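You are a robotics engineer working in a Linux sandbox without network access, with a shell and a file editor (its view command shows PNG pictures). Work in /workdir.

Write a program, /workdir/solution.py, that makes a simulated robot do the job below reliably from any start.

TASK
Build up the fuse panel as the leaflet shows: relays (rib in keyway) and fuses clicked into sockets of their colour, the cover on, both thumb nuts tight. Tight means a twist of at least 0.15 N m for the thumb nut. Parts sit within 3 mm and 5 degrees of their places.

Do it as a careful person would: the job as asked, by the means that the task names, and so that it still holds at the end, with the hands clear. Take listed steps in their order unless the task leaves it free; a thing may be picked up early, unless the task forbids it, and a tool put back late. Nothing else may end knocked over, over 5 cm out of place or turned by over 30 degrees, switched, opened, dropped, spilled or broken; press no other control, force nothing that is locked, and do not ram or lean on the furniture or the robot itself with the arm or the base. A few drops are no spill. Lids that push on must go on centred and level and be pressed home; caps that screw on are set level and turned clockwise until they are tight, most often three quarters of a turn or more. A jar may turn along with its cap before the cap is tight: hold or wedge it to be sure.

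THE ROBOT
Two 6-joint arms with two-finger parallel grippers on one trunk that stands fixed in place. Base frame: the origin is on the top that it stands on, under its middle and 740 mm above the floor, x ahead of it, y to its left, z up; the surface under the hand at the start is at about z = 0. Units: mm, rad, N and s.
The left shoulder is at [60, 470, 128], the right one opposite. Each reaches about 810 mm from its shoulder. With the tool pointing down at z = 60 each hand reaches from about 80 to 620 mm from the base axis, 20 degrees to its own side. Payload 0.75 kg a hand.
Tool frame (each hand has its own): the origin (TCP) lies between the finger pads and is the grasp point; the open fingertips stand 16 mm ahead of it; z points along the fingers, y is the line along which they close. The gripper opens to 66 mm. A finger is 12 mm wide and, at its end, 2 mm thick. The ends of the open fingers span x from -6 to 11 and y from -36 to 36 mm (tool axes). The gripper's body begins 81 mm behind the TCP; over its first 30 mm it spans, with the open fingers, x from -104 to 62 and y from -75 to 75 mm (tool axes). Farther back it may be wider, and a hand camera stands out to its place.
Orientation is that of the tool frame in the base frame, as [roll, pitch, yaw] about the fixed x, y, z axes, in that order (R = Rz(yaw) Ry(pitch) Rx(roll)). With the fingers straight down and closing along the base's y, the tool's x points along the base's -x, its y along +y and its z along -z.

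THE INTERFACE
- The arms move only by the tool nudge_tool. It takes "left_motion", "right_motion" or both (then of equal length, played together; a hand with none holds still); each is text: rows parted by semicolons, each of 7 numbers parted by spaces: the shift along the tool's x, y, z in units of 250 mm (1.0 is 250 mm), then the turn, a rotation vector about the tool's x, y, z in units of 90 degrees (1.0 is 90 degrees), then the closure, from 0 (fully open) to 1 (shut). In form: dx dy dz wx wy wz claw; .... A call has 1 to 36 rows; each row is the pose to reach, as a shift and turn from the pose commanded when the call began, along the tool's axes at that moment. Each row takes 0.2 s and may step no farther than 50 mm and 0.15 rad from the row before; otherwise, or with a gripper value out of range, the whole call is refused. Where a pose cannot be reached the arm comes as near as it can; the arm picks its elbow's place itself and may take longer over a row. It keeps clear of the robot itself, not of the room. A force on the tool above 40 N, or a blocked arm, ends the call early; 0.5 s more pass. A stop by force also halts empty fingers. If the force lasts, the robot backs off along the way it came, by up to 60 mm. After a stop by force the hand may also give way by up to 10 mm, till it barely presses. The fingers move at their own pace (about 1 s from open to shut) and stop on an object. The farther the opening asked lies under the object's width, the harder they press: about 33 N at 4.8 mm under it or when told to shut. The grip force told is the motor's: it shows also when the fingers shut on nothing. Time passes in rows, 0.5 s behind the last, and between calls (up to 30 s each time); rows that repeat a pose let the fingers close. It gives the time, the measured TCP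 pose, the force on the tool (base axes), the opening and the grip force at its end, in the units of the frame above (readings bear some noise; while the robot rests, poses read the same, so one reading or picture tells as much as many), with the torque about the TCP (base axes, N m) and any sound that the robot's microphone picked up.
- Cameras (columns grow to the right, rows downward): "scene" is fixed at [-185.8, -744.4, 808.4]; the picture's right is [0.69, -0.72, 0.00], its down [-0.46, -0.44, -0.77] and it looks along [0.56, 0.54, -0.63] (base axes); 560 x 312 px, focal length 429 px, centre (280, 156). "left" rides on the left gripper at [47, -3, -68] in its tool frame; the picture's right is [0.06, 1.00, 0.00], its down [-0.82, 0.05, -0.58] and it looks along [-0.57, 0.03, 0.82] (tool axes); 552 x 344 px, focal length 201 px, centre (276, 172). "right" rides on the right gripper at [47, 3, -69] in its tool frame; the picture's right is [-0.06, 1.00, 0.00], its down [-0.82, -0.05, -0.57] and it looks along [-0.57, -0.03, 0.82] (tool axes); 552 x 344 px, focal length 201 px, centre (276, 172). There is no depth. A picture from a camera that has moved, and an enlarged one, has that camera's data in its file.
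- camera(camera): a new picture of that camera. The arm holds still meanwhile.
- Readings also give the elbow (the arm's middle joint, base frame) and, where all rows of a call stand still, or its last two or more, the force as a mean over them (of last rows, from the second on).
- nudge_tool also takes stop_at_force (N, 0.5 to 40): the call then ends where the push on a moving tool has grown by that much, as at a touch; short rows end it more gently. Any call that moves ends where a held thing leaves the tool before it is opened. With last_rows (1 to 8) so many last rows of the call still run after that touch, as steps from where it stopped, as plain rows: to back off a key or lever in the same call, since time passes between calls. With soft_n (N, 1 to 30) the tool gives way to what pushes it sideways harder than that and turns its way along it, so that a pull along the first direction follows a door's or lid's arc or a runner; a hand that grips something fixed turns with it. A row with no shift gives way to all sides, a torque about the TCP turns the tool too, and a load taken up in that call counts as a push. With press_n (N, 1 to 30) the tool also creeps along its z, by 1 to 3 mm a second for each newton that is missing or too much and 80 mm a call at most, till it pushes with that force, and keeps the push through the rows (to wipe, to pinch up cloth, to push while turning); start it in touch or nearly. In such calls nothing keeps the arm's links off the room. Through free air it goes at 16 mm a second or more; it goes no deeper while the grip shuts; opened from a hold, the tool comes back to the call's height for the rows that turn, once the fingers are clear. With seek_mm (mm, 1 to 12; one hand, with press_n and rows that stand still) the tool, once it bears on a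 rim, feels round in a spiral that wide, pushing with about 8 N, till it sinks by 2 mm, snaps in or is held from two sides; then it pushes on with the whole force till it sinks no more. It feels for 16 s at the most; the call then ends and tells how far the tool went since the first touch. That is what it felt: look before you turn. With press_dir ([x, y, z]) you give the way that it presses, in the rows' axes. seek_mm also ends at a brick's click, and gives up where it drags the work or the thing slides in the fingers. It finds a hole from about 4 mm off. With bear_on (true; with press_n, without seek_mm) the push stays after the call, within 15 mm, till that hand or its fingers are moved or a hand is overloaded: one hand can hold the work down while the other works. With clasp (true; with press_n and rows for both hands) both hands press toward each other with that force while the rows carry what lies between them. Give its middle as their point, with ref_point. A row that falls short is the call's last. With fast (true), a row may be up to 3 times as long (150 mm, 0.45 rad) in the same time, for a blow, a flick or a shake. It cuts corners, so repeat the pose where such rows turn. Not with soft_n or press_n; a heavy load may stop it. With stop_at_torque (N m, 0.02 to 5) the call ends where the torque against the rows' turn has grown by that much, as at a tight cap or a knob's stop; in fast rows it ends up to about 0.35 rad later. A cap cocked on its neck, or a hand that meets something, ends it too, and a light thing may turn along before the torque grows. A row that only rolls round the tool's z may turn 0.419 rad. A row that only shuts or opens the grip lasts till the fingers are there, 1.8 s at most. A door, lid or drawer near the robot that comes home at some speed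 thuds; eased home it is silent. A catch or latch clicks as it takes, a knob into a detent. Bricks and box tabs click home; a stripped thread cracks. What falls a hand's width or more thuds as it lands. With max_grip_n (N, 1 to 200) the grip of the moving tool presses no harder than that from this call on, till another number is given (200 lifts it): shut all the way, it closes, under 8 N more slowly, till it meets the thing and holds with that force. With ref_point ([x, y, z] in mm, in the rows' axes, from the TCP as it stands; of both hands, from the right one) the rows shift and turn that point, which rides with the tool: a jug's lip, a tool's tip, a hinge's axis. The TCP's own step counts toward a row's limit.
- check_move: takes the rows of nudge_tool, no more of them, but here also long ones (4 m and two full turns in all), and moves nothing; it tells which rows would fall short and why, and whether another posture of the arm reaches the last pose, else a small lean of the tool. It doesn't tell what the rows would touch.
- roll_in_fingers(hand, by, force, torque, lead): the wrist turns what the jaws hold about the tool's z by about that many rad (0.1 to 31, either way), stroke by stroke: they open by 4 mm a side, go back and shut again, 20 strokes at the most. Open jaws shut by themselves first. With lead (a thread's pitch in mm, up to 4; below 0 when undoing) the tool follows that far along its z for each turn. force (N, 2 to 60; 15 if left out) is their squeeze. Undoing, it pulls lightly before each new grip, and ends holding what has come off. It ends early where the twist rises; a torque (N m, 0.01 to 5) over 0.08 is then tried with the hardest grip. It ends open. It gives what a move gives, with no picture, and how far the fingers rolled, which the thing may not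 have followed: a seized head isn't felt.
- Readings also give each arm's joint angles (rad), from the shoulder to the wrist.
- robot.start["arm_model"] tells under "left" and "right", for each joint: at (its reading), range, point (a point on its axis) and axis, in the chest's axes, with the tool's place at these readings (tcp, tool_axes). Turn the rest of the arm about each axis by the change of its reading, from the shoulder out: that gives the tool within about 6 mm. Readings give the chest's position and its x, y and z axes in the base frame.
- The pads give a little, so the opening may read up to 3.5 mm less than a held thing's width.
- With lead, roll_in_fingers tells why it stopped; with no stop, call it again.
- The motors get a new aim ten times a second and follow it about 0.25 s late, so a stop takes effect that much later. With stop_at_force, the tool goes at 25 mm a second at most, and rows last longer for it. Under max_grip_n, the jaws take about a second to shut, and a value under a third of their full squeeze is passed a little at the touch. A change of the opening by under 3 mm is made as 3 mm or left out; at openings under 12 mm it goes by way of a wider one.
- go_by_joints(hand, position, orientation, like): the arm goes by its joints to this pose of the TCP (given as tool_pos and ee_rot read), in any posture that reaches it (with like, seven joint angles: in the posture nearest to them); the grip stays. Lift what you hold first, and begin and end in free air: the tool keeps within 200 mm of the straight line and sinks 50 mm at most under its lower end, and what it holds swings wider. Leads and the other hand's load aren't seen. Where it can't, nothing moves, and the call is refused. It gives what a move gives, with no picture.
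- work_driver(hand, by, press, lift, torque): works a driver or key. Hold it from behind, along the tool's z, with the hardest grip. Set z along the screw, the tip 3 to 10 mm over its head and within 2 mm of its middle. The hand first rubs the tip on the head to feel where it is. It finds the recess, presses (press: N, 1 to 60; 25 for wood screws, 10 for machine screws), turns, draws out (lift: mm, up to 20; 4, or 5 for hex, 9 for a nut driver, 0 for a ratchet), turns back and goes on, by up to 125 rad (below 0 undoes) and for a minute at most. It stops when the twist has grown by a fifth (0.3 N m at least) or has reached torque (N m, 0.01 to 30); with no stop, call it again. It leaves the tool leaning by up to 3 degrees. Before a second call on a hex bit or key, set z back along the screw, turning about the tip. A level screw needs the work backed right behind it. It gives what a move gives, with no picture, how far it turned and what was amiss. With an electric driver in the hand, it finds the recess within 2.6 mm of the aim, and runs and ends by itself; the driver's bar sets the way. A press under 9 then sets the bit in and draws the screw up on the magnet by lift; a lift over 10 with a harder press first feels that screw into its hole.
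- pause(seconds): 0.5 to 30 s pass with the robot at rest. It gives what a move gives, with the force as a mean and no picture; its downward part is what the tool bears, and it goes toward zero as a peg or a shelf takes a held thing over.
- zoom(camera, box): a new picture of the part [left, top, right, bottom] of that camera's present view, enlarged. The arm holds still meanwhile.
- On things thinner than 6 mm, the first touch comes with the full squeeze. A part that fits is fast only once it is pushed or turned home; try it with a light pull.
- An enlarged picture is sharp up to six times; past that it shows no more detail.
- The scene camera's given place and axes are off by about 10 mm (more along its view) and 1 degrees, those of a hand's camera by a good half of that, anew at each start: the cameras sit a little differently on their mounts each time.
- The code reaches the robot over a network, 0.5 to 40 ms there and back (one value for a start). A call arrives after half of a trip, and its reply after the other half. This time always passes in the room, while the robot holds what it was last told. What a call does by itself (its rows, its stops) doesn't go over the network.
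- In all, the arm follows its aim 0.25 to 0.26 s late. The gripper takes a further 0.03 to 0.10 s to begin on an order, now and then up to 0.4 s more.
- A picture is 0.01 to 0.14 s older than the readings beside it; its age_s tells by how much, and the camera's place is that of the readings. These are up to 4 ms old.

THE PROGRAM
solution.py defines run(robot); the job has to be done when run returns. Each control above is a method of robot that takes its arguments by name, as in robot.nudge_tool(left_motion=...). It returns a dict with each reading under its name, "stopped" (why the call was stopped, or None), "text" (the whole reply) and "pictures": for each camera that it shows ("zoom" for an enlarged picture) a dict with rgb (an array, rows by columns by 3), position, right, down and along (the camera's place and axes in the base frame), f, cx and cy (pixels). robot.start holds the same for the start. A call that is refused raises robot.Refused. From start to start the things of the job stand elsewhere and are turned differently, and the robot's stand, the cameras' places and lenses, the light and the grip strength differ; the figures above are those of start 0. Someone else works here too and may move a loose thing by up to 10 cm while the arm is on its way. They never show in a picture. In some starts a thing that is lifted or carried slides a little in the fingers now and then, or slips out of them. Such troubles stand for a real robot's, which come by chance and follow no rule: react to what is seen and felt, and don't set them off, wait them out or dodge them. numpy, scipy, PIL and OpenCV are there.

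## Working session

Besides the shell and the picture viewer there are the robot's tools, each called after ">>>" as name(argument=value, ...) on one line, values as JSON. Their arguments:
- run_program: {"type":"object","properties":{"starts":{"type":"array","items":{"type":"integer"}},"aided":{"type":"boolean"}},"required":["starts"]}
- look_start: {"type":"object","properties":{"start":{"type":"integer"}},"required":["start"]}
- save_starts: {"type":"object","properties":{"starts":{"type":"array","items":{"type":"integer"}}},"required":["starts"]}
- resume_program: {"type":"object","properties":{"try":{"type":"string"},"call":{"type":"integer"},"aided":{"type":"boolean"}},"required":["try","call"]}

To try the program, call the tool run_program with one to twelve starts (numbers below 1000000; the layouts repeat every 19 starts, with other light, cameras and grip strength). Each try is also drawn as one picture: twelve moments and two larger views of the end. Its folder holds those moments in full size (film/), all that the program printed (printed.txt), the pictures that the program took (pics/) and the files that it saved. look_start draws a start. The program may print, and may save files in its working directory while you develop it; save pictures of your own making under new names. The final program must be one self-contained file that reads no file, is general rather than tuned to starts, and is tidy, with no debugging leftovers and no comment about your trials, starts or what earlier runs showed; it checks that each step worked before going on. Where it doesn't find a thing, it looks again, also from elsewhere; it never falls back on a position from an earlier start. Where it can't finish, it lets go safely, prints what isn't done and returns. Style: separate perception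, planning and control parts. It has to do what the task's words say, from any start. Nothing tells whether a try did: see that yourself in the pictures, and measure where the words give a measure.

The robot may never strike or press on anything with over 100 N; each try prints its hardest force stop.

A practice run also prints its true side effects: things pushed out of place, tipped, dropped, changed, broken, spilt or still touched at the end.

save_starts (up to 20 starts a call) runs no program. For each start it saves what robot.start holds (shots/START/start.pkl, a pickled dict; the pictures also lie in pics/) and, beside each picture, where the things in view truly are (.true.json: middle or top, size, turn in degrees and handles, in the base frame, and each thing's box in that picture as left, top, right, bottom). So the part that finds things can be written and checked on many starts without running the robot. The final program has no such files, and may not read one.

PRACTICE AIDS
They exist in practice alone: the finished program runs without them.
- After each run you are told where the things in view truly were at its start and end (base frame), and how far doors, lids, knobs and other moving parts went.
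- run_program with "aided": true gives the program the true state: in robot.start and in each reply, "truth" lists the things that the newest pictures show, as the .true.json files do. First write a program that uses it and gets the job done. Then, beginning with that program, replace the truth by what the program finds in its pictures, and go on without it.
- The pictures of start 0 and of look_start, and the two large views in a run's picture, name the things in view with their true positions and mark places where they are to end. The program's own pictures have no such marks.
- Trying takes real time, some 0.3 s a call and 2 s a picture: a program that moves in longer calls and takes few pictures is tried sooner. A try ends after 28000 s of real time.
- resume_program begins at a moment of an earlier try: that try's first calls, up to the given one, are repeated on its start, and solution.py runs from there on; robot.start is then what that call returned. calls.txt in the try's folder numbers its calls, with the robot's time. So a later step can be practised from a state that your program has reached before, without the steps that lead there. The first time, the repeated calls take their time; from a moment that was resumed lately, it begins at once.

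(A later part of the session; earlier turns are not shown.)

```bash
cd /workdir; sed -n 330,612p src/4_perception.py; cat src/5_scene.py
```

```text
    found = []
    for kind in kinds:
        matcher = Matcher(view, point, colour, kind, 16)
        for R, middle, usual in rests_along(view, point, kind, supports):
            yaws = np.arange(0, kind.period if abs(R[2, 2]) > 0.9 else 2 * np.pi, deg(15))
            best = sorted((matcher.match(frame(rot(Z, yaw) @ R, middle)) for yaw in yaws), key=lambda one: -one[0])
            trust = 1 if usual else 0.92
            found += [(score * trust, trust, Thing(kind, colour, pose)) for score, pose in best[:3 if usual else 1]]
    rated = [(settle_on_edges(view, thing) * trust, thing) for _, trust, thing in sorted(found, key=lambda one: -one[0])[:5]]
    return max(rated, key=lambda one: one[0], default=(0, None))[1]


def find_again(view, thing, leeway=14):
    """The thing as it shows in the view, near where it was and turned much the same."""
    matcher = Matcher(view, thing.place, thing.colour, thing.kind, leeway)
    again = Thing(thing.kind, thing.colour, matcher.match(thing.pose)[1])
    settle_on_edges(view, again)
    return again


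def fit_in_hand(views, thing, grip):
    """The pose in the tool's frame at which a held thing shows, given a guess, and the share of its outline that fits.

    The views are of the same part of the picture; only what they have in common counts, which leaves out the background.
    """
    view = copy.copy(views[-1])
    view.pose = inv(view.tool) @ view.pose
    image = cv2.GaussianBlur(np.min([contrast(one.rgb, thing.colour, 0.6) for one in views], 0), (0, 0), 1.0)
    sight, closing = apply(inv(grip), view.eye), grip[1, :3]
    sight /= norm(sight)
    prior = np.diag([0.02] * 3 + [3000.0] * 3)
    part = thing.kind in (FUSE, RELAY)
    prior[:3, :3] += (100 if part else 4) * np.outer(sight, sight)
    prior[3:, 3:] += -2970 * np.outer(closing, closing) if part else np.eye(3) * 1e5 * (thing.kind is NUT)
    across = grip[:3, :3] @ np.cross(sight, closing)
    fits = []
    for shift, turn in itertools.product((0, 4, -4, 9, -9), deg([0, 12, -12] if part else [0])):
        guess = frame(rot(Y, turn) @ grip[:3, :3], grip[:3, 3] + shift * across)
        fits.append(Fit([(view, image)], silhouette(thing.kind.body), guess, (4, 2, 1, 0.6), prior, 0.2))
        if fits[-1].share > 0.85:
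            break
    best = max(fits, key=lambda fit: fit.share - gap(fit.pose, grip)[1] / 5)
    return best.pose, best.share


def blobs(view, colour, height, table):
    """Patches of a colour that could be things on the table: how good the view of each is, and its point."""
    scale = view.f / (view.eye[2] - height)
    brush = cv2.getStructuringElement(cv2.MORPH_ELLIPSE, (int(scale * (10 if colour == "white" else 6)) | 1,) * 2)
    mask = cv2.morphologyEx(np.uint8(likeness(view.rgb, colour) * view.clear > 0.5), cv2.MORPH_OPEN, brush)
    _, _, stats, centres = cv2.connectedComponentsWithStats(mask)
    for area, uv in zip(stats[1:, cv2.CC_STAT_AREA], centres[1:]):
        point = view.on_level(uv, height)
        area *= (view.depth(point) / view.f) ** 2 * view.depth(point) / norm(point - view.eye)
        if 110 < area < 4000 and cv2.pointPolygonTest(table, point[:2], True) > 12:
            steep = (view.eye[2] - height) / norm(point - view.eye)
            yield steep + view.shows(point, 30) + min(area, 500) / 2000, point


def find_things(views, colour, kinds, table, supports=()):
    """All things of a colour and of the given kinds that the views show within the table's outline."""
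    found, misses = [], []
    height = kinds[0].rests[0][1] + 4
    candidates = [(quality, point, view) for view in views for quality, point in blobs(view, colour, height, table)]
    for _, point, view in sorted(candidates, key=lambda one: -one[0]):
        for _ in range(3):
            rest = view.without([corners for thing in found for corners in thing.hulls(3)])
            spot = rest.spotlight(point, 32, 1.0)
            left = (likeness(spot.rgb, colour) * spot.clear).sum()
            known = any(norm(thing.place - point) < 25 for thing in found)
            if left < (330 if known else 100) or sum(norm(miss - point) < 15 for miss in misses) > 1:
                break
            thing = locate(rest, point, colour, kinds, supports)
            if thing is None or thing.score < 0.45 or any(norm(thing.place - other.place) < 18 for other in found):
                misses.append(point)
                break
            found.append(thing)
    return found


# ---- big things, found by where they cover the table

class Chart:
    """What the views tell of each cell of the table top: whether one saw it bare, and how white it looked."""

    CELL, LOW, HIGH = 3.0, np.array([-60, -800]), np.array([840, 720])

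    def __init__(self, views):
        axes = [np.arange(low, high, self.CELL) for low, high in zip(self.LOW, self.HIGH)]
        grid = np.stack(np.meshgrid(*axes, [0], indexing="ij"), -1)[:, :, 0]
        self.bare, self.white, count = (np.zeros(grid.shape[:2], np.float32) for _ in range(3))
        for view in views:
            uv = view.pixels(grid)
            seen = np.float32(sample(view.clear, uv) * view.holds(uv) * (view.depth(grid) > 30))
            rgb = cv2.blur(view.rgb, (3, 3))
            bare = cv2.morphologyEx(likeness(rgb, "table"), cv2.MORPH_OPEN, np.ones((7, 7)))
            self.bare = np.maximum(self.bare, seen * sample(bare, uv))
            self.white += seen * sample(likeness(rgb, "white"), uv)
            count += seen
        self.white /= np.maximum(count, 1)
        self.seen = count > 0.5

    def cells(self, points):
        """Points as columns and rows for OpenCV."""
        return np.round((points[:, 1::-1] - self.LOW[::-1]) / self.CELL).astype(np.int32)

    def points(self, cells):
        return np.reshape(cells, (-1, 2))[:, ::-1] * self.CELL + self.LOW

    def table(self):
        """The outline of the table top."""
        bare = cv2.morphologyEx(np.uint8(self.bare > 0.6), cv2.MORPH_OPEN, np.ones((5, 5)))
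        _, labels, stats, _ = cv2.connectedComponentsWithStats(bare)
        large = stats[:, cv2.CC_STAT_AREA] > 0.2 * stats[1:, cv2.CC_STAT_AREA].max()
        return np.float32(self.points(cv2.convexHull(cv2.findNonZero(np.uint8(large[labels] * bare)))))

    def search(self, kind, turns):
        """The white thing whose footprint best covers the table, with bare table around it."""
        half, best = int(kind.radius / self.CELL) + 8, (-np.inf, None)
        maps = np.dstack([self.white - self.bare, self.bare])
        maps = cv2.copyMakeBorder(maps, half, half, half, half, cv2.BORDER_CONSTANT)
        offsets = np.stack(np.mgrid[-half:half + 1, -half:half + 1], -1) * self.CELL
        for turn in turns:
            beyond = (abs(offsets @ rot(Z, turn)[:2, :2]) - kind.size[:2] / 2).max(-1)
            inside, around = (beyond < 0) & (beyond > -24), (beyond > 0) & (beyond < 15)
            weights = np.float32(np.dstack([inside / inside.sum(), around / around.sum()]))
            _, score, _, cell = cv2.minMaxLoc(cv2.matchTemplate(maps, weights, cv2.TM_CCORR))
            if score > best[0]:
                best = score, frame(rot(Z, turn), [*self.points(cell)[0], kind.rests[0][1]])
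        return Thing(kind, "white", best[1], best[0])

    def explain(self, corners):
        """Strike out the cells under a convex solid."""
        for layer in (self.white, self.seen.view(np.uint8)):
            cv2.fillConvexPoly(layer, cv2.convexHull(self.cells(corners)), 0)

    def clutter(self, table):
        """Tall boxes over the patches of the table that are covered by something unknown."""
        covered = cv2.fillConvexPoly(np.zeros(self.seen.shape, np.uint8), self.cells(table), 1)
        covered = cv2.morphologyEx(covered * self.seen * (self.bare < 0.3), cv2.MORPH_OPEN, np.ones((11, 11)))
        patches = [self.points(c) for c in cv2.findContours(covered, cv2.RETR_EXTERNAL, cv2.CHAIN_APPROX_SIMPLE)[0]]
        return [Box((*patch.min(0) - 10, 0), (*patch.max(0) + 10, 260)) for patch in patches]


def fit_footprint(views, thing):
    """The pose at which a big thing's outline parts it from the bare table."""
    skin = np.vstack([box.skin(30) for box in thing.boxes()])
    near = [view for view in views if (view.holds(view.pixels(skin)) & (view.depth(skin) > 30)).any()]
    layers = [(view, cv2.GaussianBlur(1 - likeness(view.rgb, "table"), (0, 0), 1.0)) for view in near]
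    if not layers:
        return thing.pose
    prior = level_prior(thing.pose, 0.01, 1e-4) + np.diag([0.3, 0.3, 0, 0, 0, 3e4])
    return Fit(layers, silhouette(thing.kind.body, 6), thing.pose, (8, 5, 3), prior, 0.3).pose


# ---- the panel

def label_outline():
    rows = []
    for socket in SOCKETS:
        a, b = socket.label_half
        for side in (-1, 1):
            rows += [(socket.label + [side * a, u * b, 0], Y, side * X) for u in np.linspace(-0.85, 0.85, 8)]
            rows += [(socket.label + [u * a, side * b, 0], X, side * Y) for u in np.linspace(-0.6, 0.6, 4)]
    return tuple(np.array(column) for column in zip(*rows))


LABEL_OUTLINE = label_outline()


def search_panel(view, guess, span, turns):
    """A rough pose of the panel, from the pattern of its coloured labels within span of the guess."""
    cell, sockets = 2.0, SOCKETS
    half = np.array([160, 160]) + span
    grid = np.stack(np.meshgrid(*[np.arange(-h, h + 1, cell) for h in half], [0], indexing="ij"), -1)[:, :, 0]
    uv = view.pixels(apply(guess, grid))
    flat = sample(view.rgb, uv) * view.holds(uv)[..., None]
    maps = {}
    for colour in {socket.colour for socket in sockets}:
        patch = cv2.blur(likeness(flat, colour), (13, 4))
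        maps[colour] = patch - np.maximum(np.roll(patch, 6, 0), np.roll(patch, -6, 0))
    labels, n = np.array([socket.label for socket in sockets]), int(span / cell)
    best, cells = -np.inf, None
    for turn, scale in itertools.product(turns, (0.85, 0.92, 1.0, 1.08, 1.16)):
        index = np.round((scale * (labels @ rot(Z, turn).T)[:, :2] + half) / cell).astype(int)
        score = sum(maps[s.colour][i - n:i + n + 1, j - n:j + n + 1] for (i, j), s in zip(index, sockets))
        if score.max() > best:
            best, cells = score.max(), index + np.unravel_index(score.argmax(), score.shape) - n
    model, seen = [], []
    for (i, j), socket in zip(cells, sockets):
        window = np.s_[max(i - 4, 0):i + 5, max(j - 6, 0):j + 7]
        patch = maps[socket.colour][window]
        if patch.max() > 0.2:
            weight = np.clip(patch - 0.7 * patch.max(), 0, None)[..., None]
            model.append(socket.label)
            seen.append(view.pixels(apply(guess, (weight * grid[window]).sum((0, 1)) / weight.sum())))
    if len(model) < 6:
        return None
    model, seen = np.array(model), np.array(seen)
    size = view.depth(guess[:3, 3]) / view.f

    def miss(v):
        off = (view.pixels(apply(guess @ twist(v), model)) - seen) * size
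        return np.r_[off.ravel(), v * [0.005, 0.005, 0.1, 15, 15, 3]]

    start = np.r_[(cells * cell - half - labels[:, :2]).mean(0), 0, 0, 0, 0]
    return guess @ twist(least_squares(miss, start, loss="soft_l1").x)


def fit_labels(views, guess, reaches, prior=np.eye(6) * 1e-4):
    layers = [(view, np.minimum(2 * view.rgb.max(2) - view.rgb.min(2), 255)) for view in views]
    return Fit(layers, lambda view, pose: LABEL_OUTLINE, guess, reaches, prior, 25)


def fingertip_outline(width):
    """The edges of both fingertips that stand out in the hand camera's picture."""
    upper, lower = np.array([8.16, width / 2 + 0.2, 16.0]), np.array([-2.0, width / 2 + 0.3, 16.07])
    outer, inner = np.array([0.207, 0.421, -1]), np.array([-0.419, 0.133, -1])
    rows = [(upper + 1.75 * Y + back * outer, outer, X) for back in range(2, 19, 2)]
    rows += [(lower + back * inner, inner, -Y) for back in range(2, 19, 2)]
    rows += [(upper + share * (lower - upper), X, -Y) for share in np.linspace(0.2, 0.8, 6)]
    return tuple(np.vstack([column, np.array(column) * [1, -1, 1]]) for column in zip(*rows))


def fit_fingertips(view):
    """Where the tool's frame shows in a view of the open fingers."""
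    outline, image = fingertip_outline(view.width), -np.sqrt(view.rgb.mean(2))
    prior = np.diag([0.003] * 3 + [1e4] * 3)
    fits = [Fit([(view, image)], lambda view, pose: outline, view.tool @ frame(p=np.array(shift)), (6, 4, 2, 1, 0.6), prior, 1.0)
            for shift in [(0, 0, 0), (-6, 0, 8), (6, 0, -8), (-10, 0, 15), (0, 7, 0), (0, -7, 0), (6, 0, 4), (-6, 0, -4)]]
    return max(fits, key=lambda fit: fit.matched)


class Calibration:
    """Solves for both arms' joint offsets and camera mounts, and the panel's place.

    It is fed with fits of the panel's labels and of the fingertips.
    """

    SPREAD = np.r_[[0.04] * 6, [7.0] * 3, [0.012] * 3]
    NOISE = np.diag(np.r_[[0.3] * 3, [0.0015] * 3] ** 2)

    def __init__(self, arms):
        self.arms, self.records = list(arms), []
        self.place, self.has_panel = np.zeros(3), False

    @property
    def panel(self):
        return frame(rot(Z, self.place[2]), [self.place[0], self.place[1], PANEL_HEIGHT])

    def add(self, arm, view, fit, of_panel=True):
        if of_panel and not self.has_panel:
            self.place = np.r_[fit.pose[:2, 3], np.arctan2(fit.pose[1, 0], fit.pose[0, 0])]
            self.has_panel = True
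        spread = 8 * np.linalg.inv(fit.information + np.eye(6) * 1e-4) + self.NOISE
        self.records.append((arm, view.read, inv(view.pose) @ fit.pose, np.linalg.inv(spread), of_panel))
        for patience in (3000, 300, 30, 12):
            self.improve(patience)

    def improve(self, patience):
        """One Gauss-Newton step; records that miss by much more than patience (chi square) count little."""
        state = np.r_[self.place, *[np.r_[arm.offsets, arm.mount_error] for arm in self.arms]]
        prior = np.r_[0, 0, 0, np.tile(self.SPREAD ** -2, len(self.arms))]
        normal, pull = np.diag(prior + 1e-9), prior * state
        for arm, read, seen, information, of_panel in self.records:
            points, axes, tool = arm.chain.links(read + arm.offsets)
            camera = tool @ arm.mount @ twist(arm.mount_error)
            target = self.panel if of_panel else tool
            miss = untwist(inv(camera @ seen) @ target)
            own, R, origin = camera[:3, :3].T, target[:3, :3], target[:3, 3]
            J = np.zeros((len(state), 6))
            first = 3 + 12 * self.arms.index(arm)
            if of_panel:
                J[0, :3], J[1, :3], J[2, 3:] = X, Y, Z
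                J[first:first + 6] = -np.c_[np.cross(axes, origin - points), axes]
            J[first + 6:first + 12] = -np.vstack([np.c_[own, 0 * own], np.c_[np.cross(own, origin - camera[:3, 3]), own]])
            J = np.c_[J[:, :3] @ R, J[:, 3:] @ R]
            weight = information / (1 + miss @ information @ miss / patience)
            normal, pull = normal + J @ weight @ J.T, pull + J @ weight @ miss
        state -= np.linalg.solve(normal, pull)
        self.place = state[:3]
        for k, arm in enumerate(self.arms):
            arm.offsets, arm.mount_error = state[3 + 12 * k:9 + 12 * k], state[9 + 12 * k:15 + 12 * k]


# ---- what is where

COLOURS = {"red": [FUSE], "orange": [FUSE], "yellow": [FUSE], "green": [FUSE], "blue": [FUSE, RELAY],
           "purple": [RELAY], "white": [RELAY], "dark": [NUT]}


class Scene:
    """The panel, its sockets, the loose things, and what only stands in the way."""

    def __init__(self):
        self.panel, self.table = None, None
        self.steps = leaflet_steps()
        self.places = [place for step in self.steps for place in step]
        self.things, self.fixtures, self.clutter = [], [], []
        self.failed_tools = []

    def fitted(self):
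        return [Thing(place.kind, place.colour, place.seats(self.panel)[0]) for place in self.places if place.filled]

    def panel_boxes(self):
        boxes = [box.at(self.panel) for box in PANEL_BOXES]
        return boxes + [box for thing in self.fitted() for box in thing.boxes()[:2 if thing.kind is COVER else 1]]

    def boxes(self, without=()):
        """All obstacles. Until the table is surveyed, the arms keep high and do not reach far beyond the panel."""
        if self.table is None:
            far = 400 if self.panel is None else self.panel[0, 3] + 180
            return robot_boxes() + [Box((far, -800, 0), (800, 300, 300)), Box((0, -700, 0), (700, 700, 60))]
        things = [box for thing in self.things + self.fixtures if thing not in without for box in thing.boxes()]
        return robot_boxes() + self.panel_boxes() + self.clutter + things

    def survey(self, views):
        """Take stock from views that cover the table."""
        chart = Chart(views)
        self.table, self.fixtures, self.things = chart.table(), [], []
        for kind, span in ((LEAFLET, 46), (RACKS[0], 90), (RACKS[1], 90)):
            fixture = chart.search(kind, deg(np.arange(-span, span, 2)))
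            if fixture.score > 0.9:
                fixture.pose = fit_footprint(views, fixture)
                self.fixtures.append(fixture)
                chart.explain(fixture.hulls(5)[0])
        self.update(views)
        for box in self.boxes():
            chart.explain(box.corners(25 + box.corners()[:, 2].max() / 3))
        self.clutter = chart.clutter(self.table)

    def of_kind(self, kind):
        return [thing for thing in self.things if thing.kind is kind]

    def on_panel(self, thing):
        return thing.place[2] > PANEL_HEIGHT and self.panel_boxes()[0].beside(thing.place) < 4

    def neighbours(self, thing):
        """The small things near a thing, nearest first."""
        near = [other for other in self.things if other is not thing and other.kind is not COVER]
        return sorted((other for other in near if norm(other.place - thing.place) < 80), key=lambda other: norm(other.place - thing.place))

    def distrust(self, tool):
        """A cost for tool poses that are like those with which something failed."""
        return sum(2.0 for failed in self.failed_tools if all(np.less(gap(failed, tool), (25, 0.3))))

    def count_as_loose(self, socket):
        """Take the part in a socket for one that still has to be put in."""
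        part = Thing(socket.kind, socket.colour, shifted(socket.seats(self.panel)[0], socket.started / 2 * Z))
        part.checked, socket.filled, socket.presses = True, False, 0
        self.things.append(part)

    def missing(self, things):
        """How many of each sort of thing the rest of the job needs beyond the given ones."""
        needed = [(place.colour, place.kind) for place in self.places if not place.filled]
        return collections.Counter(needed) - collections.Counter((thing.colour, thing.kind) for thing in things)

    def find_cover(self, views):
        """The cover in a list, if its handle shows with room for the rest of it."""
        others = Obstacles(robot_boxes() + self.panel_boxes() + [box for thing in self.fixtures for box in thing.boxes()])
        covers = [cover for cover in find_things(views, "dark", [COVER], self.table)
                  if others.clearance(cover.boxes()[1].skin(20)) > -12
                  and cv2.pointPolygonTest(self.table, cover.place[:2], True) > 60]
        return sorted(covers, key=lambda cover: -cover.score)[:1]

    def distractions(self, colour):
        """Convex solids that could pass for a loose thing of that colour, or that hide the table."""
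        hulls = [box.corners(4) for box in robot_boxes() + [WIRES.at(self.panel)]]
        hulls += [socket.label_box(self.panel).corners(3) for socket in SOCKETS if socket.colour == colour]
        hulls += [thing.hulls(3)[0] for thing in self.fitted()]
        for thing in self.fixtures + self.of_kind(COVER):
            if thing.kind is LEAFLET or colour in ("white", "dark"):
                hulls += thing.hulls(6 if thing.kind is LEAFLET else 3)
        return hulls + [box.corners(4) for box in self.panel_boxes() if colour == "dark"]

    def update(self, views, close=False):
        """Replace what was known of the things that the views should show by what they do show.

        Glare can look like a part, so a faint find, or one on the panel, counts only if its like is missing.
        """
        racks = [fixture for fixture in self.fixtures if fixture.kind is not LEAFLET]
        for rack in racks if close else ():
            rack.pose = fit_footprint(views, rack)
        if self.missing(self.things)["dark", COVER]:
            self.things += self.find_cover([view.without(self.distractions("dark")) for view in views])
        supports = [rack.boxes()[0] for rack in racks] + self.panel_boxes()[:1]
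        found, kept = [], self.of_kind(COVER)
        for colour, kinds in COLOURS.items():
            hulls = self.distractions(colour)
            hulls += [corners for thing in found if colour in ("white", "dark") for corners in thing.hulls(3)]
            cleared = [view.without(hulls) for view in views]
            found += find_things(cleared, colour, kinds, self.table, supports)
            for thing in self.things:
                if thing.colour == colour and thing.kind in kinds:
                    replaced = any(other.colour == colour and norm(other.place - thing.place) < 22 for other in found)
                    if not replaced and all(view.shows(thing.place) < 0.8 for view in cleared):
                        kept.append(thing)
        for thing in found:
            thing.checked = close and max(view.shows(thing.place, 30) for view in views) > 0.9
        self.things = []
        for thing in sorted(found + kept, key=lambda thing: self.on_panel(thing) / 4 - thing.score):
            if self.missing(self.things)[thing.colour, thing.kind] or thing.score > 0.6 and not self.on_panel(thing):
                self.things.append(thing)
```

```bash
cd /workdir; cat src/6_planning.py src/7_moves.py
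```

```text
# ======================================================================================
# Planning
# ======================================================================================

class Obstacles:
    """Boxes that the arms have to keep clear of."""

    def __init__(self, boxes):
        self.boxes = list(boxes)
        self.turns = np.array([box.pose[:3, :3] for box in self.boxes], np.float32)
        self.centres = np.array([box.pose[:3, 3] for box in self.boxes], np.float32)
        self.halves = np.array([box.half for box in self.boxes], np.float32)
        self.extents = np.einsum("bij,bj->bi", abs(self.turns), self.halves)

    def clearance(self, points, radii=0.0, limit=30.0):
        """The least distance from the balls to a box, at most limit; negative if they overlap."""
        reach = np.max(radii) + limit
        near = ((self.centres + self.extents > points.min(0) - reach)
                & (self.centres - self.extents < points.max(0) + reach)).all(1)
        if not near.any():
            return limit
        local = (points.astype(np.float32) - self.centres[near, None]) @ self.turns[near]
        beyond = abs(local) - self.halves[near, None]
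        distance = norm(np.maximum(beyond, 0)) + np.minimum(beyond.max(2), 0)
        return min(float((distance - radii).min()), limit)


def arm_balls(chain, q):
    """Balls that cover the forearm and the wrist."""
    points = chain.links(q)[0]
    return points[2] + np.linspace(0, 1, 8)[:, None] * (points[3] - points[2]), 45.0


def room(chain, q, obstacles, hand, limit=30.0):
    """Clearance of the hand (points and radii) and the forearm from the obstacles and the table."""
    points, radii = apply(chain.tool(q), hand[0]), hand[1]
    return min(obstacles.clearance(points, radii, limit), float((points[:, 2] - radii).min()) + 1.0,
               obstacles.clearance(*arm_balls(chain, q), limit))


def route(chain, start, goal, obstacles, hand):
    """Joint angles to pass through from start to goal, or None. Tight ends may stay as tight as they are."""
    ends = [(chain.tool(q)[:3, 3], room(chain, q, obstacles, hand) - 2) for q in (start, goal)]
    chance = np.random.default_rng(0)

    def free(a, b, wanted):
        count = int(np.sum(abs(b - a) * [650, 650, 500, 220, 220, 110]) / 25) + 1
        for k in sorted(range(1, count + 1), key=lambda k: -(k & -k)):
            q = a + (b - a) * k / count
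            at = chain.tool(q)[:3, 3]
            needed = min(wanted, *(tight + 0.1 * max(norm(at - end) - 20, 0) for end, tight in ends))
            if room(chain, q, obstacles, hand) < needed:
                return False
        return True

    def raised(q, height, stray):
        lifted = chain.joints(shifted(chain.tool(q), height * np.r_[stray * chance.uniform(-1, 1, 2), 1]))
        if chain.slack(lifted) > 0 and abs(lifted - q).max() < 1:
            return lifted
        bend = np.array([0, -1, stray * chance.uniform(0, 1), 0, 0, 0])
        return np.clip(q + bend * height / 450, chain.LOW, chain.HIGH)

    def paths():
        yield [goal]
        for height, stray in zip((50, 110, 190, 280) * 8, [0] * 4 + [0.8] * 28):
            yield [raised(start, height, stray), raised(goal, height, stray), goal]
        for height in (30, 80, 160) * 25:
            a, b = raised(start, height, 0.8), raised(goal, height, 0.8)
            c, d = a + chance.uniform(0, 0.5) * (b - a), b + chance.uniform(0, 0.5) * (a - b)
            c[1:3] = d[1:3] = chance.uniform(-0.8, 0.1), chance.uniform(0.9, 1.9)
            yield [a, c, d, b, goal]

    for wanted in (22, 10, 4):
        for path in paths():
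            if all(free(a, b, wanted) for a, b in zip([start] + path, path)):
                return path
    return None


def looking_at(arm, point, distance, heading, lean=0.0, aside=0.0):
    """The tool's pose that shows a point in the clear part of the picture, above the fingertips.

    With lean and aside zero the camera sees the point from straight above; heading turns the
    hand about the vertical.
    """
    R = rot(Z, heading) @ DOWN @ rot(X, aside) @ rot(Y, lean + deg(10))
    sight = np.array([-np.sin(deg(10)), 0, np.cos(deg(10))])
    return frame(R, np.asarray(point, float) - R @ (arm.mount[:3, 3] + distance * sight))


def viewpoints(arm, point, distances, headings):
    """Reachable joint angles for a look at a point, those that look straightest down and are nearest first."""
    found, now = [], arm.q
    leans = deg([0, -15, 15, -30, 30, -45])
    for (rank, distance), heading, lean, aside in itertools.product(enumerate(distances), headings, leans, leans[:5]):
        q = arm.chain.joints(looking_at(arm, point, distance, heading, lean, aside))
        if arm.chain.slack(q) > 0.05:
            found.append((np.hypot(lean, aside) + 0.2 * rank + 0.04 * abs(q - now).sum(), q))
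    return [q for _, q in sorted(found, key=lambda one: one[0])]


def arm_boxes(chain, q):
    """Boxes around an arm that stands still."""
    points, _, tool = chain.links(q)
    boxes = [Box((-110, -78, -230), (68, 78, 18), tool)]
    for a, b in ((points[0], points[2]), (points[2], points[3])):
        along = (b - a) / norm(b - a)
        across = rot(Z, q[0]) @ Y
        pose = frame(np.column_stack([np.cross(across, along), across, along]), a)
        boxes.append(Box((-60, -50, -40), (60, 50, norm(b - a) + 40), pose))
    return boxes


def calibration_postures(arm, panel, obstacles, count=11):
    """Views of the panel's labels in postures that differ as much as possible."""
    chance, hand, found = np.random.default_rng(1), hand_points(66), []
    for _ in range(500):
        target = apply(panel, [-20, arm.sign * chance.uniform(-10, 50), 0])
        pose = looking_at(arm, target, chance.uniform(170, 300), chance.uniform(-np.pi, np.pi),
                          deg(chance.uniform(-35, 28)), deg(chance.uniform(-22, 22)))
        q = arm.chain.joints(pose)
        if arm.chain.slack(q) > 0.05 and room(arm.chain, q, obstacles, hand) >= 30:
            found.append((q * [2, 2, 2, 1, 1.5, 0.6], q))
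    chosen = found[:1]
    while 0 < len(chosen) < min(count, len(found)):
        chosen.append(max(found, key=lambda one: min(norm(one[0] - other[0]) for other in chosen)))
    return [q for _, q in sorted(chosen, key=lambda one: one[0][5])]


# ---- how to take a part and where to bring it

HOVER = 42.0
TIP = np.array([3.1, 0.0, 16.0])


class Hold:
    """A way to hold a thing, in its frame: the fingers close along `axis`, point along `approach` and end at `tip`."""

    def __init__(self, kind, axis, approach, tip, cost):
        along = kind.visible @ axis
        self.axis, self.width, self.cost = axis, np.ptp(along), cost
        R = np.column_stack([np.cross(axis, approach), axis, approach])
        self.tool = frame(R, tip + axis * (along.min() + along.max()) / 2 - R @ TIP)


def fitting_holds(kind):
    """Holds from the part's top, with which it can go into a socket. The slanted ones also reach a lying part."""
    holds = []
    for axis, angle in itertools.product((X, -X, Y, -Y), deg([0, 15, -15, 28, -28, 35, -35, 41, -41, 47, -47])):
        approach, side = rot(axis, angle) @ -Z, np.cross(Z, axis)
        deepest = abs(side) @ kind.size / 2 - 1.3 - 5.1 * np.cos(angle)
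        sideways = min(2.5 * abs(np.sin(angle)), deepest if abs(angle) > 0.3 else 0)
        holds.append(Hold(kind, axis, approach, side * np.sign(approach @ side) * sideways + 2.6 * Z, 0.0))
    return holds


FITTING_HOLDS = {kind: fitting_holds(kind) for kind in (FUSE, RELAY)}
FITTING_HOLDS[COVER] = [Hold(COVER, axis, rot(axis, lean) @ -Z, -5 * Z, 2 * abs(lean))
                        for axis in (X, -X) for lean in deg([0, 12, -12, 25, -25, 38, -38])]
FITTING_HOLDS[NUT] = [Hold(NUT, axis, -Z, np.cross(Z, axis) * TIP[0] - 4.5 * Z, 0.0)
                      for axis in (rot(Z, turn) @ X for turn in deg(np.arange(0, 360, 15)))]


def carrying_holds(thing):
    """Holds from above on a thing as it lies."""
    axes = np.vstack([np.eye(3), -np.eye(3)])
    down = axes[np.argmin(axes @ thing.pose[2, :3])]
    half = abs(down) @ thing.kind.size / 2
    holds = []
    for axis, lean in itertools.product(axes[abs(axes @ down) < 0.5], deg([0, 20, -20, 38, -38, 52, -52])):
        approach, across = rot(axis, lean) @ down, np.cross(axis, down)
        deep = min(half - 1.3 - 5.1 * abs(np.sin(lean)), 5)
        depths = [(deep, 0)] + ([(9 - half, 0.5)] if half > 10 and not axis[2] else [])
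        for (depth, cost), shift in itertools.product(depths, (0, 6, -6)):
            tip = depth * down + (shift + 3 * np.sin(lean)) * across
            holds.append(Hold(thing.kind, axis, approach, tip, cost + abs(shift) / 15 + abs(lean) / 3 + abs(axis[2]) * 1.2))
    return holds


def lowest_tip(R):
    """The point of the shut fingertips that touches first when the tool comes down turned by R."""
    return TIP - np.clip(R[2] * 8, -1, 1) * [5.1, 2, 0]


def from_above(tool):
    return tool[2, 2] < -0.5 and abs(tool[2, 1]) < 0.35


def access(arm, tool, obstacles, widths, ease):
    """The widest of the openings with which the hand can come down to a pose, and a cost for tightness; or None.

    ease is how far the joints have to stay from their limits.
    """
    low = arm.chain.joints(tool)
    if arm.chain.slack(low) < ease:
        return None
    high = arm.chain.joints(shifted(tool, HOVER * Z))
    slack = min(arm.chain.slack(low), arm.chain.slack(high))
    if slack < ease or abs(high - low).max() > 0.5:
        return None
    for width in widths:
        hand = hand_points(width)
        if room(arm.chain, low, obstacles, hand, 8.0) > 0 and room(arm.chain, high, obstacles, hand, 8.0) > 3:
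            clear = obstacles.clearance(apply(tool, hand[0]), hand[1], 8.0)
            return width, 1 / (0.5 + clear) + 0.04 / (0.04 + slack) + (widths[0] - width) / 8
    return None


def touches(point, obstacles, ease):
    """Ways to set the shut fingertips on a point, as cost, arm and tool pose; upright ones cost least."""
    found = []
    for heading, lean, aside in itertools.product(deg(np.arange(0, 360, 30)), deg([0, 12, -12, 27, -27, 45]), deg([0, 12, -12, 27, -27])):
        R = rot(Z, heading) @ DOWN @ rot(X, aside) @ rot(Y, lean)
        tool = frame(R, point - R @ lowest_tip(R))
        for arm in obstacles:
            if free := access(arm, tool, obstacles[arm], [0], ease):
                found.append((free[1] + 3 * np.hypot(lean, aside), arm, tool))
    return sorted(found, key=lambda one: one[0])


class Move:
    """Take a thing with an arm and a hold, and bring it to a pose: a seat in `place`, or else a spot on the table."""

    def __init__(self, thing, arm, hold, opening, cost):
        self.thing, self.arm, self.hold, self.opening, self.cost = thing, arm, hold, opening, cost
        self.goal = self.place = None

    def to(self, goal, place, cost):
        move = copy.copy(self)
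        move.goal, move.place, move.cost = goal, place, self.cost + cost
        return move


def cheapest(moves):
    return min(moves, key=lambda move: move.cost, default=None)


class MovePlanner:
    """Plans the moves of one thing. obstacles holds, for each arm, everything but that thing."""

    def __init__(self, thing, obstacles, scene):
        self.thing, self.obstacles, self.scene = thing, obstacles, scene

    def take(self, pose, arm, hold, ease=0.2):
        """The start of a move for the thing at a pose on the table, or None."""
        tool = pose @ hold.tool
        found = from_above(tool) and access(arm, tool, self.obstacles[arm], hold.width + np.array([14, 9, 5]), ease)
        if not found:
            return None
        return Move(self.thing, arm, hold, found[0], found[1] + hold.cost + max(0, tool[2, 2] + 0.65) * 8)

    def takes(self, holds):
        """The ways to take the thing where it lies, best first; those like a failed one come last."""
        moves = [move for arm in self.obstacles for hold in holds if (move := self.take(self.thing.pose, arm, hold, 0.0))]
        for move in moves:
            move.cost += self.scene.distrust(self.thing.pose @ move.hold.tool)
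        return sorted(moves, key=lambda move: move.cost)

    def best_seat(self, arm, hold, places):
        """Seat, place and cost for the part in that hold, or None."""
        seats = []
        for place in places:
            for seat in place.seats(self.scene.panel):
                found = access(arm, shifted(seat, place.started * Z) @ hold.tool, self.obstacles[arm], [hold.width + 3], 0.1)
                if found:
                    seats.append((seat, place, found[1] + 1 + hold.tool[2, 2]))
        return min(seats, key=lambda one: one[2], default=None)

    def straight_in(self, places):
        """The best move that ends in one of the places, or None."""
        return cheapest(take.to(*seat) for take in self.takes(FITTING_HOLDS[self.thing.kind])
                        if (seat := self.best_seat(take.arm, take.hold, places)))

    @functools.cache
    def free_spots(self, count):
        """Free patches of the table with their costs; roomy patches near the panel are best."""
        obstacles = next(iter(self.obstacles.values()))
        grid = [np.array([x, y, 10.0]) for x in range(90, 500, 20) for y in range(-400, 460, 20)]
        rated = [(norm(spot - self.scene.panel[:3, 3]) / 12 - clear, spot) for spot in grid
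                 if (clear := obstacles.clearance(spot[None], 0, 65)) > 34 and norm(spot - self.thing.place) > 30]
        spots = []
        for cost, spot in sorted(rated, key=lambda one: one[0]):
            if len(spots) < count and all(norm(spot - other) > 50 for _, other in spots):
                spots.append((cost / 30 + 1.5, spot))
        return spots

    def resting_poses(self, count):
        rests = [(R, height) for R, height, usual in self.thing.kind.rests if usual]
        rests += [(rot(Y, -np.pi / 2), 4.5)] if self.thing.kind is FUSE else []
        return [(cost, frame(rot(Z, yaw) @ R, [spot[0], spot[1], height]))
                for cost, spot in self.free_spots(count) for R, height in rests for yaw in deg(np.arange(0, 360, 30))]

    def lay_down(self, poses, takes=None):
        """The best move that ends at one of the poses (cost, pose), or None."""
        moves, poses = [], sorted(poses, key=lambda one: one[0])
        for take in takes or self.takes(carrying_holds(self.thing))[:24]:
            for cost, pose in poses:
                if moves and take.cost + cost > cheapest(moves).cost:
                    break
                if put := self.take(pose, take.arm, take.hold):
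                    moves.append(take.to(pose, None, cost + put.cost - take.hold.cost))
        return cheapest(moves)

    def to_stage(self, places):
        """The best move to a spot from which the part can go straight into one of the places, or None."""
        seats = {(arm, hold): seat[2] for arm in self.obstacles for hold in FITTING_HOLDS[self.thing.kind]
                 if (seat := self.best_seat(arm, hold, places))}
        stages = []
        for cost, pose in self.resting_poses(24):
            onward = [take.cost + seats[option] for option in seats if (take := self.take(pose, *option))]
            if onward:
                stages.append((cost + min(onward) - 0.1 * len(onward), pose))
        return self.lay_down(stages)

    def into_the_open(self):
        """The best move to a free spot, if possible one within reach of both arms; or None."""
        return self.lay_down([(cost + abs(pose[1, 3]) / 150, pose) for cost, pose in self.resting_poses(24)[::2]])

    def drag(self):
        """How to slide the thing, with shut fingertips on its top, to where it can be taken: arm, tool pose, shift."""
        place, obstacles = self.thing.place, next(iter(self.obstacles.values()))
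        top = np.r_[place[:2], self.thing.top]
        tight = min(obstacles.clearance(place[None]), 14) - 1
        shifts = []
        for length, turn in itertools.product((20, 40, 65, 95), deg(np.arange(0, 360, 15))):
            shift = rot(Z, turn) @ X * length
            if obstacles.clearance(place + np.linspace(0, 1, 12)[:, None] * shift) > tight:
                shifts.append((length / 6 - obstacles.clearance((place + shift)[None], 0, 45), shift))
        ways = touches(top, self.obstacles, 0.03)[:60]
        for _, shift in sorted(shifts, key=lambda one: one[0]):
            for _, arm, tool in ways:
                if all(access(arm, shifted(tool, share * shift), self.obstacles[arm], [0], 0.03) for share in (1, 0.75, 0.5, 0.25)):
                    return arm, tool, shift
        return None


def free_place(arm, obstacles, scene):
    """A pose on a free patch of the table at which the arm can let go of its load."""
    load = arm.load
    held = (arm.pose @ load.pose)[:3, :3]
    rests = [(rot(Z, turn) @ R @ rot(Z, spin), height) for R, height, _ in load.kind.rests
             for turn in deg(np.arange(0, 360, 30)) for spin in (0, np.pi) if spin == 0 or load.kind is FUSE]
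    rests.sort(key=lambda rest: rest[1] / 10 + gap(frame(rest[0]), frame(held))[1] / 3)
    planner = MovePlanner(Thing(load.kind, load.colour, arm.pose @ load.pose), {arm: obstacles}, scene)
    for R, height in rests:
        for _, spot in planner.free_spots(16):
            pose = frame(R, [spot[0], spot[1], height])
            tool = pose @ inv(load.pose)
            if from_above(shifted(tool, Z)) and access(arm, shifted(tool, 2 * Z), obstacles, [arm.width + 12], 0.1):
                return pose
    raise Trouble(f"there is no place for the {load}")
```

```bash
cd /workdir; cat src/8_job.py
```

```text
# ======================================================================================
# The job
# ======================================================================================

SURVEY_TARGETS = np.array([(110, 20), (330, 60), (550, 130), (590, 400), (340, 480), (330, 270), (120, 250),
                           (110, -200), (330, -200), (520, -170), (560, -480), (330, -480)])
MOST_TROUBLES = 45
TIGHT = 0.22


class Job:
    def __init__(self, robot):
        self.robot = robot
        self.arms = [Arm(robot, "left"), Arm(robot, "right")]
        self.calibration = Calibration(self.arms)
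        self.scene = Scene()
        self.busy = None
        self.troubles = 0
        self.doubts = []

    # ---- getting about

    def obstacles(self, arm, without=()):
        """What the arm has to keep clear of, once the other one is parked."""
        other = self.arms[1 - self.arms.index(arm)]
        return Obstacles(self.scene.boxes(without) + arm_boxes(other.chain, other.home if other is self.busy else other.q))

    def travel(self, arm, q):
        """Take the arm to joint angles by a free route; the other arm is parked first."""
        if self.busy is not arm:
            if self.busy is not None:
                self.park(self.busy)
            self.busy = arm
        for _ in range(3):
            path = route(arm.chain, arm.q, q, self.obstacles(arm), arm.hand)
            if path is None:
                raise Trouble("no free way for the arm")
            if not arm.aim_known:
                arm.resync()
            if arm.follow(path):
                return
        raise Trouble("the arm was held up")

    def hover(self, arm, tool):
        self.travel(arm, arm.chain.joints(shifted(tool, HOVER * Z)))

    def park(self, arm):
        self.busy = arm
        self.travel(arm, arm.home)
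        self.busy = None

    def look_from(self, arm, postures, clearance=25):
        """Go to the first of the postures that is clear; False if there is none."""
        obstacles, hand = self.obstacles(arm), arm.hand
        for q in postures:
            if room(arm.chain, q, obstacles, hand) >= clearance:
                self.travel(arm, q)
                arm.wait()
                return True
        return False

    # ---- calibration

    def read_fingertips(self, arm):
        view = arm.view(apply(arm.pose, fingertip_outline(arm.width)[0]), 14, hide_fingers=False)
        fit = fit_fingertips(view)
        if fit.share > 0.8:
            self.calibration.add(arm, view, fit, of_panel=False)
        return fit.share > 0.8

    def read_labels(self, arm):
        """Fit the panel in the arm's present view and feed the calibration; False if it does not show."""
        if self.scene.panel is None:
            view = arm.view()
            guess = search_panel(view, frame(p=view.on_level(view.size * [0.5, 0.2], PANEL_HEIGHT)), 200, deg(np.arange(-24, 25, 4)))
        else:
            view = arm.view(apply(self.scene.panel, LABEL_OUTLINE[0]), 15)
            guess = search_panel(view, self.scene.panel, 60, deg(np.arange(-9, 10, 3)))
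        if guess is None:
            return False
        fit = fit_labels([view], guess, (4, 3, 1.5, 1, 0.6))
        if fit.matched < 160 or fit.share < 0.5:
            return False
        self.calibration.add(arm, view, fit)
        self.scene.panel = self.calibration.panel
        return True

    def find_panel(self):
        for x, y in ((260, -20), (260, -170), (260, 130), (160, -20), (360, -20)):
            for arm in reversed(self.arms):
                postures = viewpoints(arm, [x, y, PANEL_HEIGHT], (270, 230), -arm.sign * deg([0, 40]))
                if self.look_from(arm, postures) and self.read_labels(arm):
                    return
        raise Trouble("the panel was not found")

    def calibrate(self):
        for arm in self.arms:
            arm.resync()
        for arm in reversed(self.arms):
            self.park(arm)
        self.find_panel()
        for arm in reversed(self.arms):
            labels, fingertips = 0, 0
            for q in calibration_postures(arm, self.scene.panel, self.obstacles(arm)):
                labels += self.look_from(arm, [q]) and self.read_labels(arm)
                if labels > 3 and fingertips < 2:
                    fingertips += self.read_fingertips(arm)
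            if labels < 5:
                raise Trouble(f"the {arm.side} camera could not be calibrated")

    # ---- looking for things

    def survey(self):
        """Look the whole table over; the places looked at differ a little after each trouble."""
        views, stray = [], np.random.default_rng(self.troubles).uniform(-50, 50, 2) * (self.scene.table is not None)
        for arm in self.arms:
            for x, y in SURVEY_TARGETS + stray:
                if (y > self.scene.panel[1, 3]) == (arm.sign > 0):
                    if self.look_from(arm, viewpoints(arm, [x, y, 0], (380, 320, 260), deg([0, 20, -20, 180]))):
                        views += arm.panorama()
        self.scene.survey(views)

    def get_bearings(self):
        self.calibrate()
        self.survey()

    def look_at(self, point, distances, headings):
        """Bring a camera over a point, if possible that of the nearer arm; returns the arm."""
        for arm in sorted(self.arms, key=lambda arm: norm(arm.chain.shoulder - point) - 120 * (arm is self.busy)):
            if self.look_from(arm, viewpoints(arm, point, distances, headings)):
                if arm.width < 20:
                    arm.grip(45)
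                return arm
        raise Trouble("there is no place to look from")

    def inspect(self, point):
        """Take a close look at the things near a point, and look around if one of them has gone."""
        scene, point = self.scene, np.r_[point[:2], 10.0]
        missing = scene.missing(scene.things).total()
        arm = self.look_at(point, (190, 230, 160, 280), deg(np.arange(0, 360, 60) + 23 * self.troubles))
        scene.update([arm.view(point, 75)], close=True)
        for thing in scene.things:
            thing.checked |= norm(thing.place[:2] - point[:2]) < 25
        if scene.missing(scene.things).total() > missing:
            self.look_around(point)

    def look_around(self, point):
        """Look for missing things in the wider surroundings of a point."""
        for heading in deg([0, 180, 90]):
            arm = self.look_at(np.r_[point[:2], 0], (350, 300, 260), heading + deg([0, 25, -25, 50, -50]))
            self.scene.update(arm.panorama())
            if not self.scene.missing(self.scene.things):
                return

    def clear_up(self, point):
        """Find out what has changed around a point."""
        self.inspect(point)
        if self.scene.missing(self.scene.things):
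            self.look_around(point)

    # ---- handling loose things

    def planner(self, thing, *gone):
        return MovePlanner(thing, {arm: self.obstacles(arm, (thing, *gone)) for arm in self.arms}, self.scene)

    def approach(self, arm, thing, tool, opening):
        """Hover over a tool pose (in the thing's frame) and measure the thing anew; returns the pose to go to."""
        self.hover(arm, thing.pose @ tool)
        arm.grip(opening)
        again = find_again(arm.view(thing.place, thing.kind.radius + 20), thing)
        distance, angle = gap(again.pose, thing.pose)
        if again.score < 0.5 or distance > 13 or angle > deg(15):
            self.scene.failed_tools.append(thing.pose @ tool)
            raise Trouble(f"the {thing} does not lie as expected", thing.place)
        thing.pose = again.pose
        return thing.pose @ tool

    def take(self, move):
        thing, arm = move.thing, move.arm
        tool = self.approach(arm, thing, move.hold.tool, move.opening)
        above = shifted(tool, (thing.top - apply(tool, TIP)[2] + 6) * Z)
        arm.line(above)
        arm.settle(above, 1.2, 3)
        arm.line(tool, 10)
        if arm.settle(tool) < 3.0:
            arm.grip(0)
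        if not -3.5 < arm.width - move.hold.width < 1.5:
            self.scene.failed_tools.append(tool)
            arm.grip(move.opening)
            raise Trouble(f"the fingers missed the {thing}", thing.place)
        self.scene.things.remove(thing)
        arm.load = Thing(thing.kind, thing.colour, inv(move.hold.tool))
        arm.line(shifted(tool, HOVER * Z))

    def lay(self, arm, pose):
        """Lay the load down at a pose."""
        load, tool = arm.load, pose @ inv(arm.load.pose)
        self.hover(arm, tool)
        arm.line(shifted(tool, 7 * Z))
        arm.settle(shifted(tool, 6 * Z), 1.5, 3)
        if not arm.touching:
            arm.line(shifted(tool, 0.8 * Z), 8)
        arm.grip(arm.width + 12)
        load.pose, load.checked = pose, True
        self.scene.things.append(load)
        arm.line(shifted(tool, HOVER * Z))

    def put_away(self, arm):
        """Lay the load down on any free patch of the table, much as it is held."""
        pose = free_place(arm, self.obstacles(arm), self.scene)
        self.lay(arm, pose)
        self.scene.things[-1].checked = False

    def slide(self, thing, arm, tool, shift):
        """Drag a thing along the table with the shut fingertips on its top."""
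        tool = self.approach(arm, thing, inv(thing.pose) @ tool, 30)
        arm.grip(0)
        arm.line(shifted(tool, 8 * Z))
        arm.settle(shifted(tool, 7 * Z), 1.0)
        arm.line(tool, 8)
        arm.press(arm.pose, -6 * Z)
        arm.drag(shift, -6 * Z)
        arm.relax()
        arm.rise(HOVER)
        thing.pose = shifted(thing.pose, shift)
        self.inspect(thing.place)

    def free(self, thing):
        """Work toward a thing that the fingers cannot get at: take a neighbour away, or slide the thing out."""
        self.troubles += 1
        for other in self.scene.neighbours(thing):
            if self.planner(thing, other).takes(carrying_holds(thing)):
                if not other.checked:
                    return self.inspect(other.place)
                if move := self.planner(other).into_the_open():
                    self.take(move)
                    return self.lay(move.arm, move.goal)
        way = self.planner(thing).drag()
        if way is None:
            raise Trouble(f"the {thing} cannot be reached", thing.place)
        self.slide(thing, *way)

    # ---- fitting things to the panel

    def line_up(self, arm, seat):
        """Measure, over a seat, how the load sits in the fingers; returns the seat as this camera sees it."""
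        load, scene = arm.load, self.scene
        corners = apply(inv(arm.mount @ twist(arm.mount_error)) @ load.pose, load.kind.body)
        box, views = arm.lens.box_around(corners, 14), []
        for by in (HOVER * Z - 18 * X, 26 * Z):
            arm.line(shifted(seat, by) @ inv(load.pose))
            views.append(arm.picture(box))
        grip, share = fit_in_hand(views, load, load.pose)
        if share < 0.45:
            raise Trouble(f"the {load} does not show in the fingers")
        load.pose = grip
        view = arm.view(seat[:3, 3], 75)
        hidden = [Thing(load.kind, load.colour, view.tool @ grip)] + scene.fitted()
        view = view.without([thing.hulls(1.5)[0] for thing in hidden])
        fit = fit_labels([view], scene.panel, (3, 2, 1, 0.6), np.diag([6, 6, 10] + [4e5] * 3))
        return fit.pose @ inv(scene.panel) @ seat if fit.matched > 25 and fit.share > 0.45 else seat

    def offer(self, arm, seat, engage):
        """Bring the load over a seat and try a few times to engage it there."""
        self.hover(arm, shifted(seat, 20 * Z * (arm.load.kind is COVER) - 18 * X) @ inv(arm.load.pose))
        for _ in range(3):
            if engage(Fitting(arm, self.line_up(arm, seat))):
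                return
            self.troubles += 0.5
            arm.rise(20)
        raise Trouble(f"the {arm.load} does not go into its place")

    def insert(self, move):
        arm, socket = move.arm, move.place
        arm.heard.clear()
        self.offer(arm, move.goal, Fitting.push_in)
        socket.filled, socket.fast = True, "snap" in arm.heard
        arm.grip(move.hold.width + 4)
        arm.rise(30)

    def press_home(self, socket):
        """Press on the part in a socket with the shut fingertips till it clicks."""
        scene = self.scene
        top = apply(scene.panel, socket.middle + (socket.kind.size[2] / 2 + socket.started) * Z)
        ways = touches(top, {arm: self.obstacles(arm) for arm in self.arms}, 0.15)
        if not ways or socket.presses == 3:
            scene.count_as_loose(socket)
            raise Trouble(f"the {socket} has to be put in again")
        _, arm, tool = min(ways, key=lambda way: way[0] + norm(way[1].chain.shoulder - top) / 60 + scene.distrust(way[2])
                           + 0.2 * abs(way[1].chain.joints(way[2]) - way[1].q).sum())
        socket.presses += 1
        arm.grip(0)
        self.travel(arm, arm.chain.joints(shifted(tool, 19 * Z)))
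        socket.fast = arm.click(tool)
        arm.line(shifted(tool, 29 * Z))
        if not socket.fast:
            scene.failed_tools.append(tool)
            raise Trouble(f"the {socket} did not click")

    def put_cover_on(self, move):
        self.offer(move.arm, move.goal, Fitting.lower_onto_studs)
        move.place.filled = move.place.fast = True
        move.arm.grip(move.hold.width + 20)
        move.arm.rise(HOVER)

    def screw_on(self, move):
        arm, grip = move.arm, move.arm.load.pose
        wound_back = lambda seat: abs(arm.chain.joints(seat @ inv(grip))[5] + 2.55)
        seat = min(move.place.seats(self.scene.panel), key=wound_back)
        self.offer(arm, shifted(seat, move.place.started * Z), Fitting.start_thread)
        move.place.filled = True
        self.run_down(arm, move.place)

    def run_down(self, arm, place):
        """Turn the nut between the fingers until it is tight on the cover."""
        seat = place.seats(self.scene.panel)[0]
        height = lambda: (arm.pose @ inv(FITTING_HOLDS[NUT][0].tool))[2, 3] - seat[2, 3]
        for _ in range(8):
            tight = arm.screw()
            if tight and height() < 3.5 or arm.width < 4 or height() < -4:
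                break
        place.fast = tight and height() < 3.5 and arm.withstands(TIGHT)
        lost = arm.width < 4
        arm.grip(42)
        arm.rise(HOVER)
        if lost:
            place.filled = False
            raise Trouble(f"the {place} came off its stud", seat[:3, 3])
        if not place.fast:
            raise Trouble(f"the {place} is not tight yet")

    def tighten(self, place):
        """Take hold of a nut that sits loose on its stud, and turn it tight."""
        nut = Thing(NUT, place.colour, shifted(place.seats(self.scene.panel)[0], 3 * Z))
        move = cheapest(self.planner(nut).takes(FITTING_HOLDS[NUT]))
        if move is None:
            raise Trouble(f"the {place} cannot be reached")
        arm, tool = move.arm, nut.pose @ move.hold.tool
        self.hover(arm, tool)
        arm.grip(move.opening)
        arm.line(tool, 10)
        arm.settle(tool)
        self.run_down(arm, place)

    # ---- what to do next

    def effort(self, thing, places):
        planner = self.planner(thing)
        move = planner.straight_in([place for place in places if place.suits(thing)])
        if move:
            return move.cost - thing.checked
        return 20 + min([take.cost for take in planner.takes(carrying_holds(thing))], default=20) - thing.checked

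    def fetch(self, places):
        """Bring the handiest thing one move nearer to one of the places."""
        things = [thing for thing in self.scene.things if any(place.suits(thing) for place in places)]
        if not things:
            self.troubles += 6
            return self.survey()
        thing = min(things, key=lambda thing: self.effort(thing, places))
        if not thing.checked:
            return self.inspect(thing.place)
        planner, places = self.planner(thing), [place for place in places if place.suits(thing)]
        move = planner.straight_in(places) or planner.to_stage(places) or planner.into_the_open()
        if move is None:
            return self.free(thing)
        self.take(move)
        if move.place is None:
            return self.lay(move.arm, move.goal)
        {COVER: self.put_cover_on, NUT: self.screw_on}.get(thing.kind, self.insert)(move)

    def advance(self, step):
        """Do the next thing toward a step of the leaflet."""
        loose = [place for place in step if place.filled and not place.fast]
        if self.busy and self.busy.load:
            self.put_away(self.busy)
        elif self.doubts:
            self.clear_up(self.doubts.pop())
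        elif loose:
            (self.tighten if loose[0].kind is NUT else self.press_home)(loose[0])
        else:
            self.fetch([place for place in step if not place.filled])

    def attempt(self, action, *arguments):
        """Carry out an action; after a trouble, get the hand clear and note where things may have changed."""
        while True:
            try:
                return action(*arguments)
            except Trouble as trouble:
                print(f"Trouble: {trouble}.")
                self.troubles += 1
                if trouble.place is not None:
                    self.doubts.append(trouble.place)
                if self.busy is None or action == self.busy.rise:
                    return
                action, arguments = self.busy.rise, [HOVER]

    def build(self):
        """Go through the leaflet's steps in their order, as far as possible."""
        for step in self.scene.steps:
            while not all(place.fast for place in step):
                if self.troubles > MOST_TROUBLES:
                    return
                self.attempt(self.advance, step)

    def finish(self):
        """Let go, take the hands clear, and tell what is left to do."""
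        if self.busy and self.busy.load:
            self.attempt(self.put_away, self.busy)
        if self.busy:
            self.attempt(self.park, self.busy)
        left = [str(place) for place in self.scene.places if not place.fast]
        print("Not done: " + "; ".join(left) + "." if left else "The fuse panel is built up.")


def run(robot):
    job = Job(robot)
    while job.scene.table is None and job.troubles < 3:
        job.attempt(job.get_bearings)
    if job.scene.table is not None:
        job.build()
    job.finish()
```

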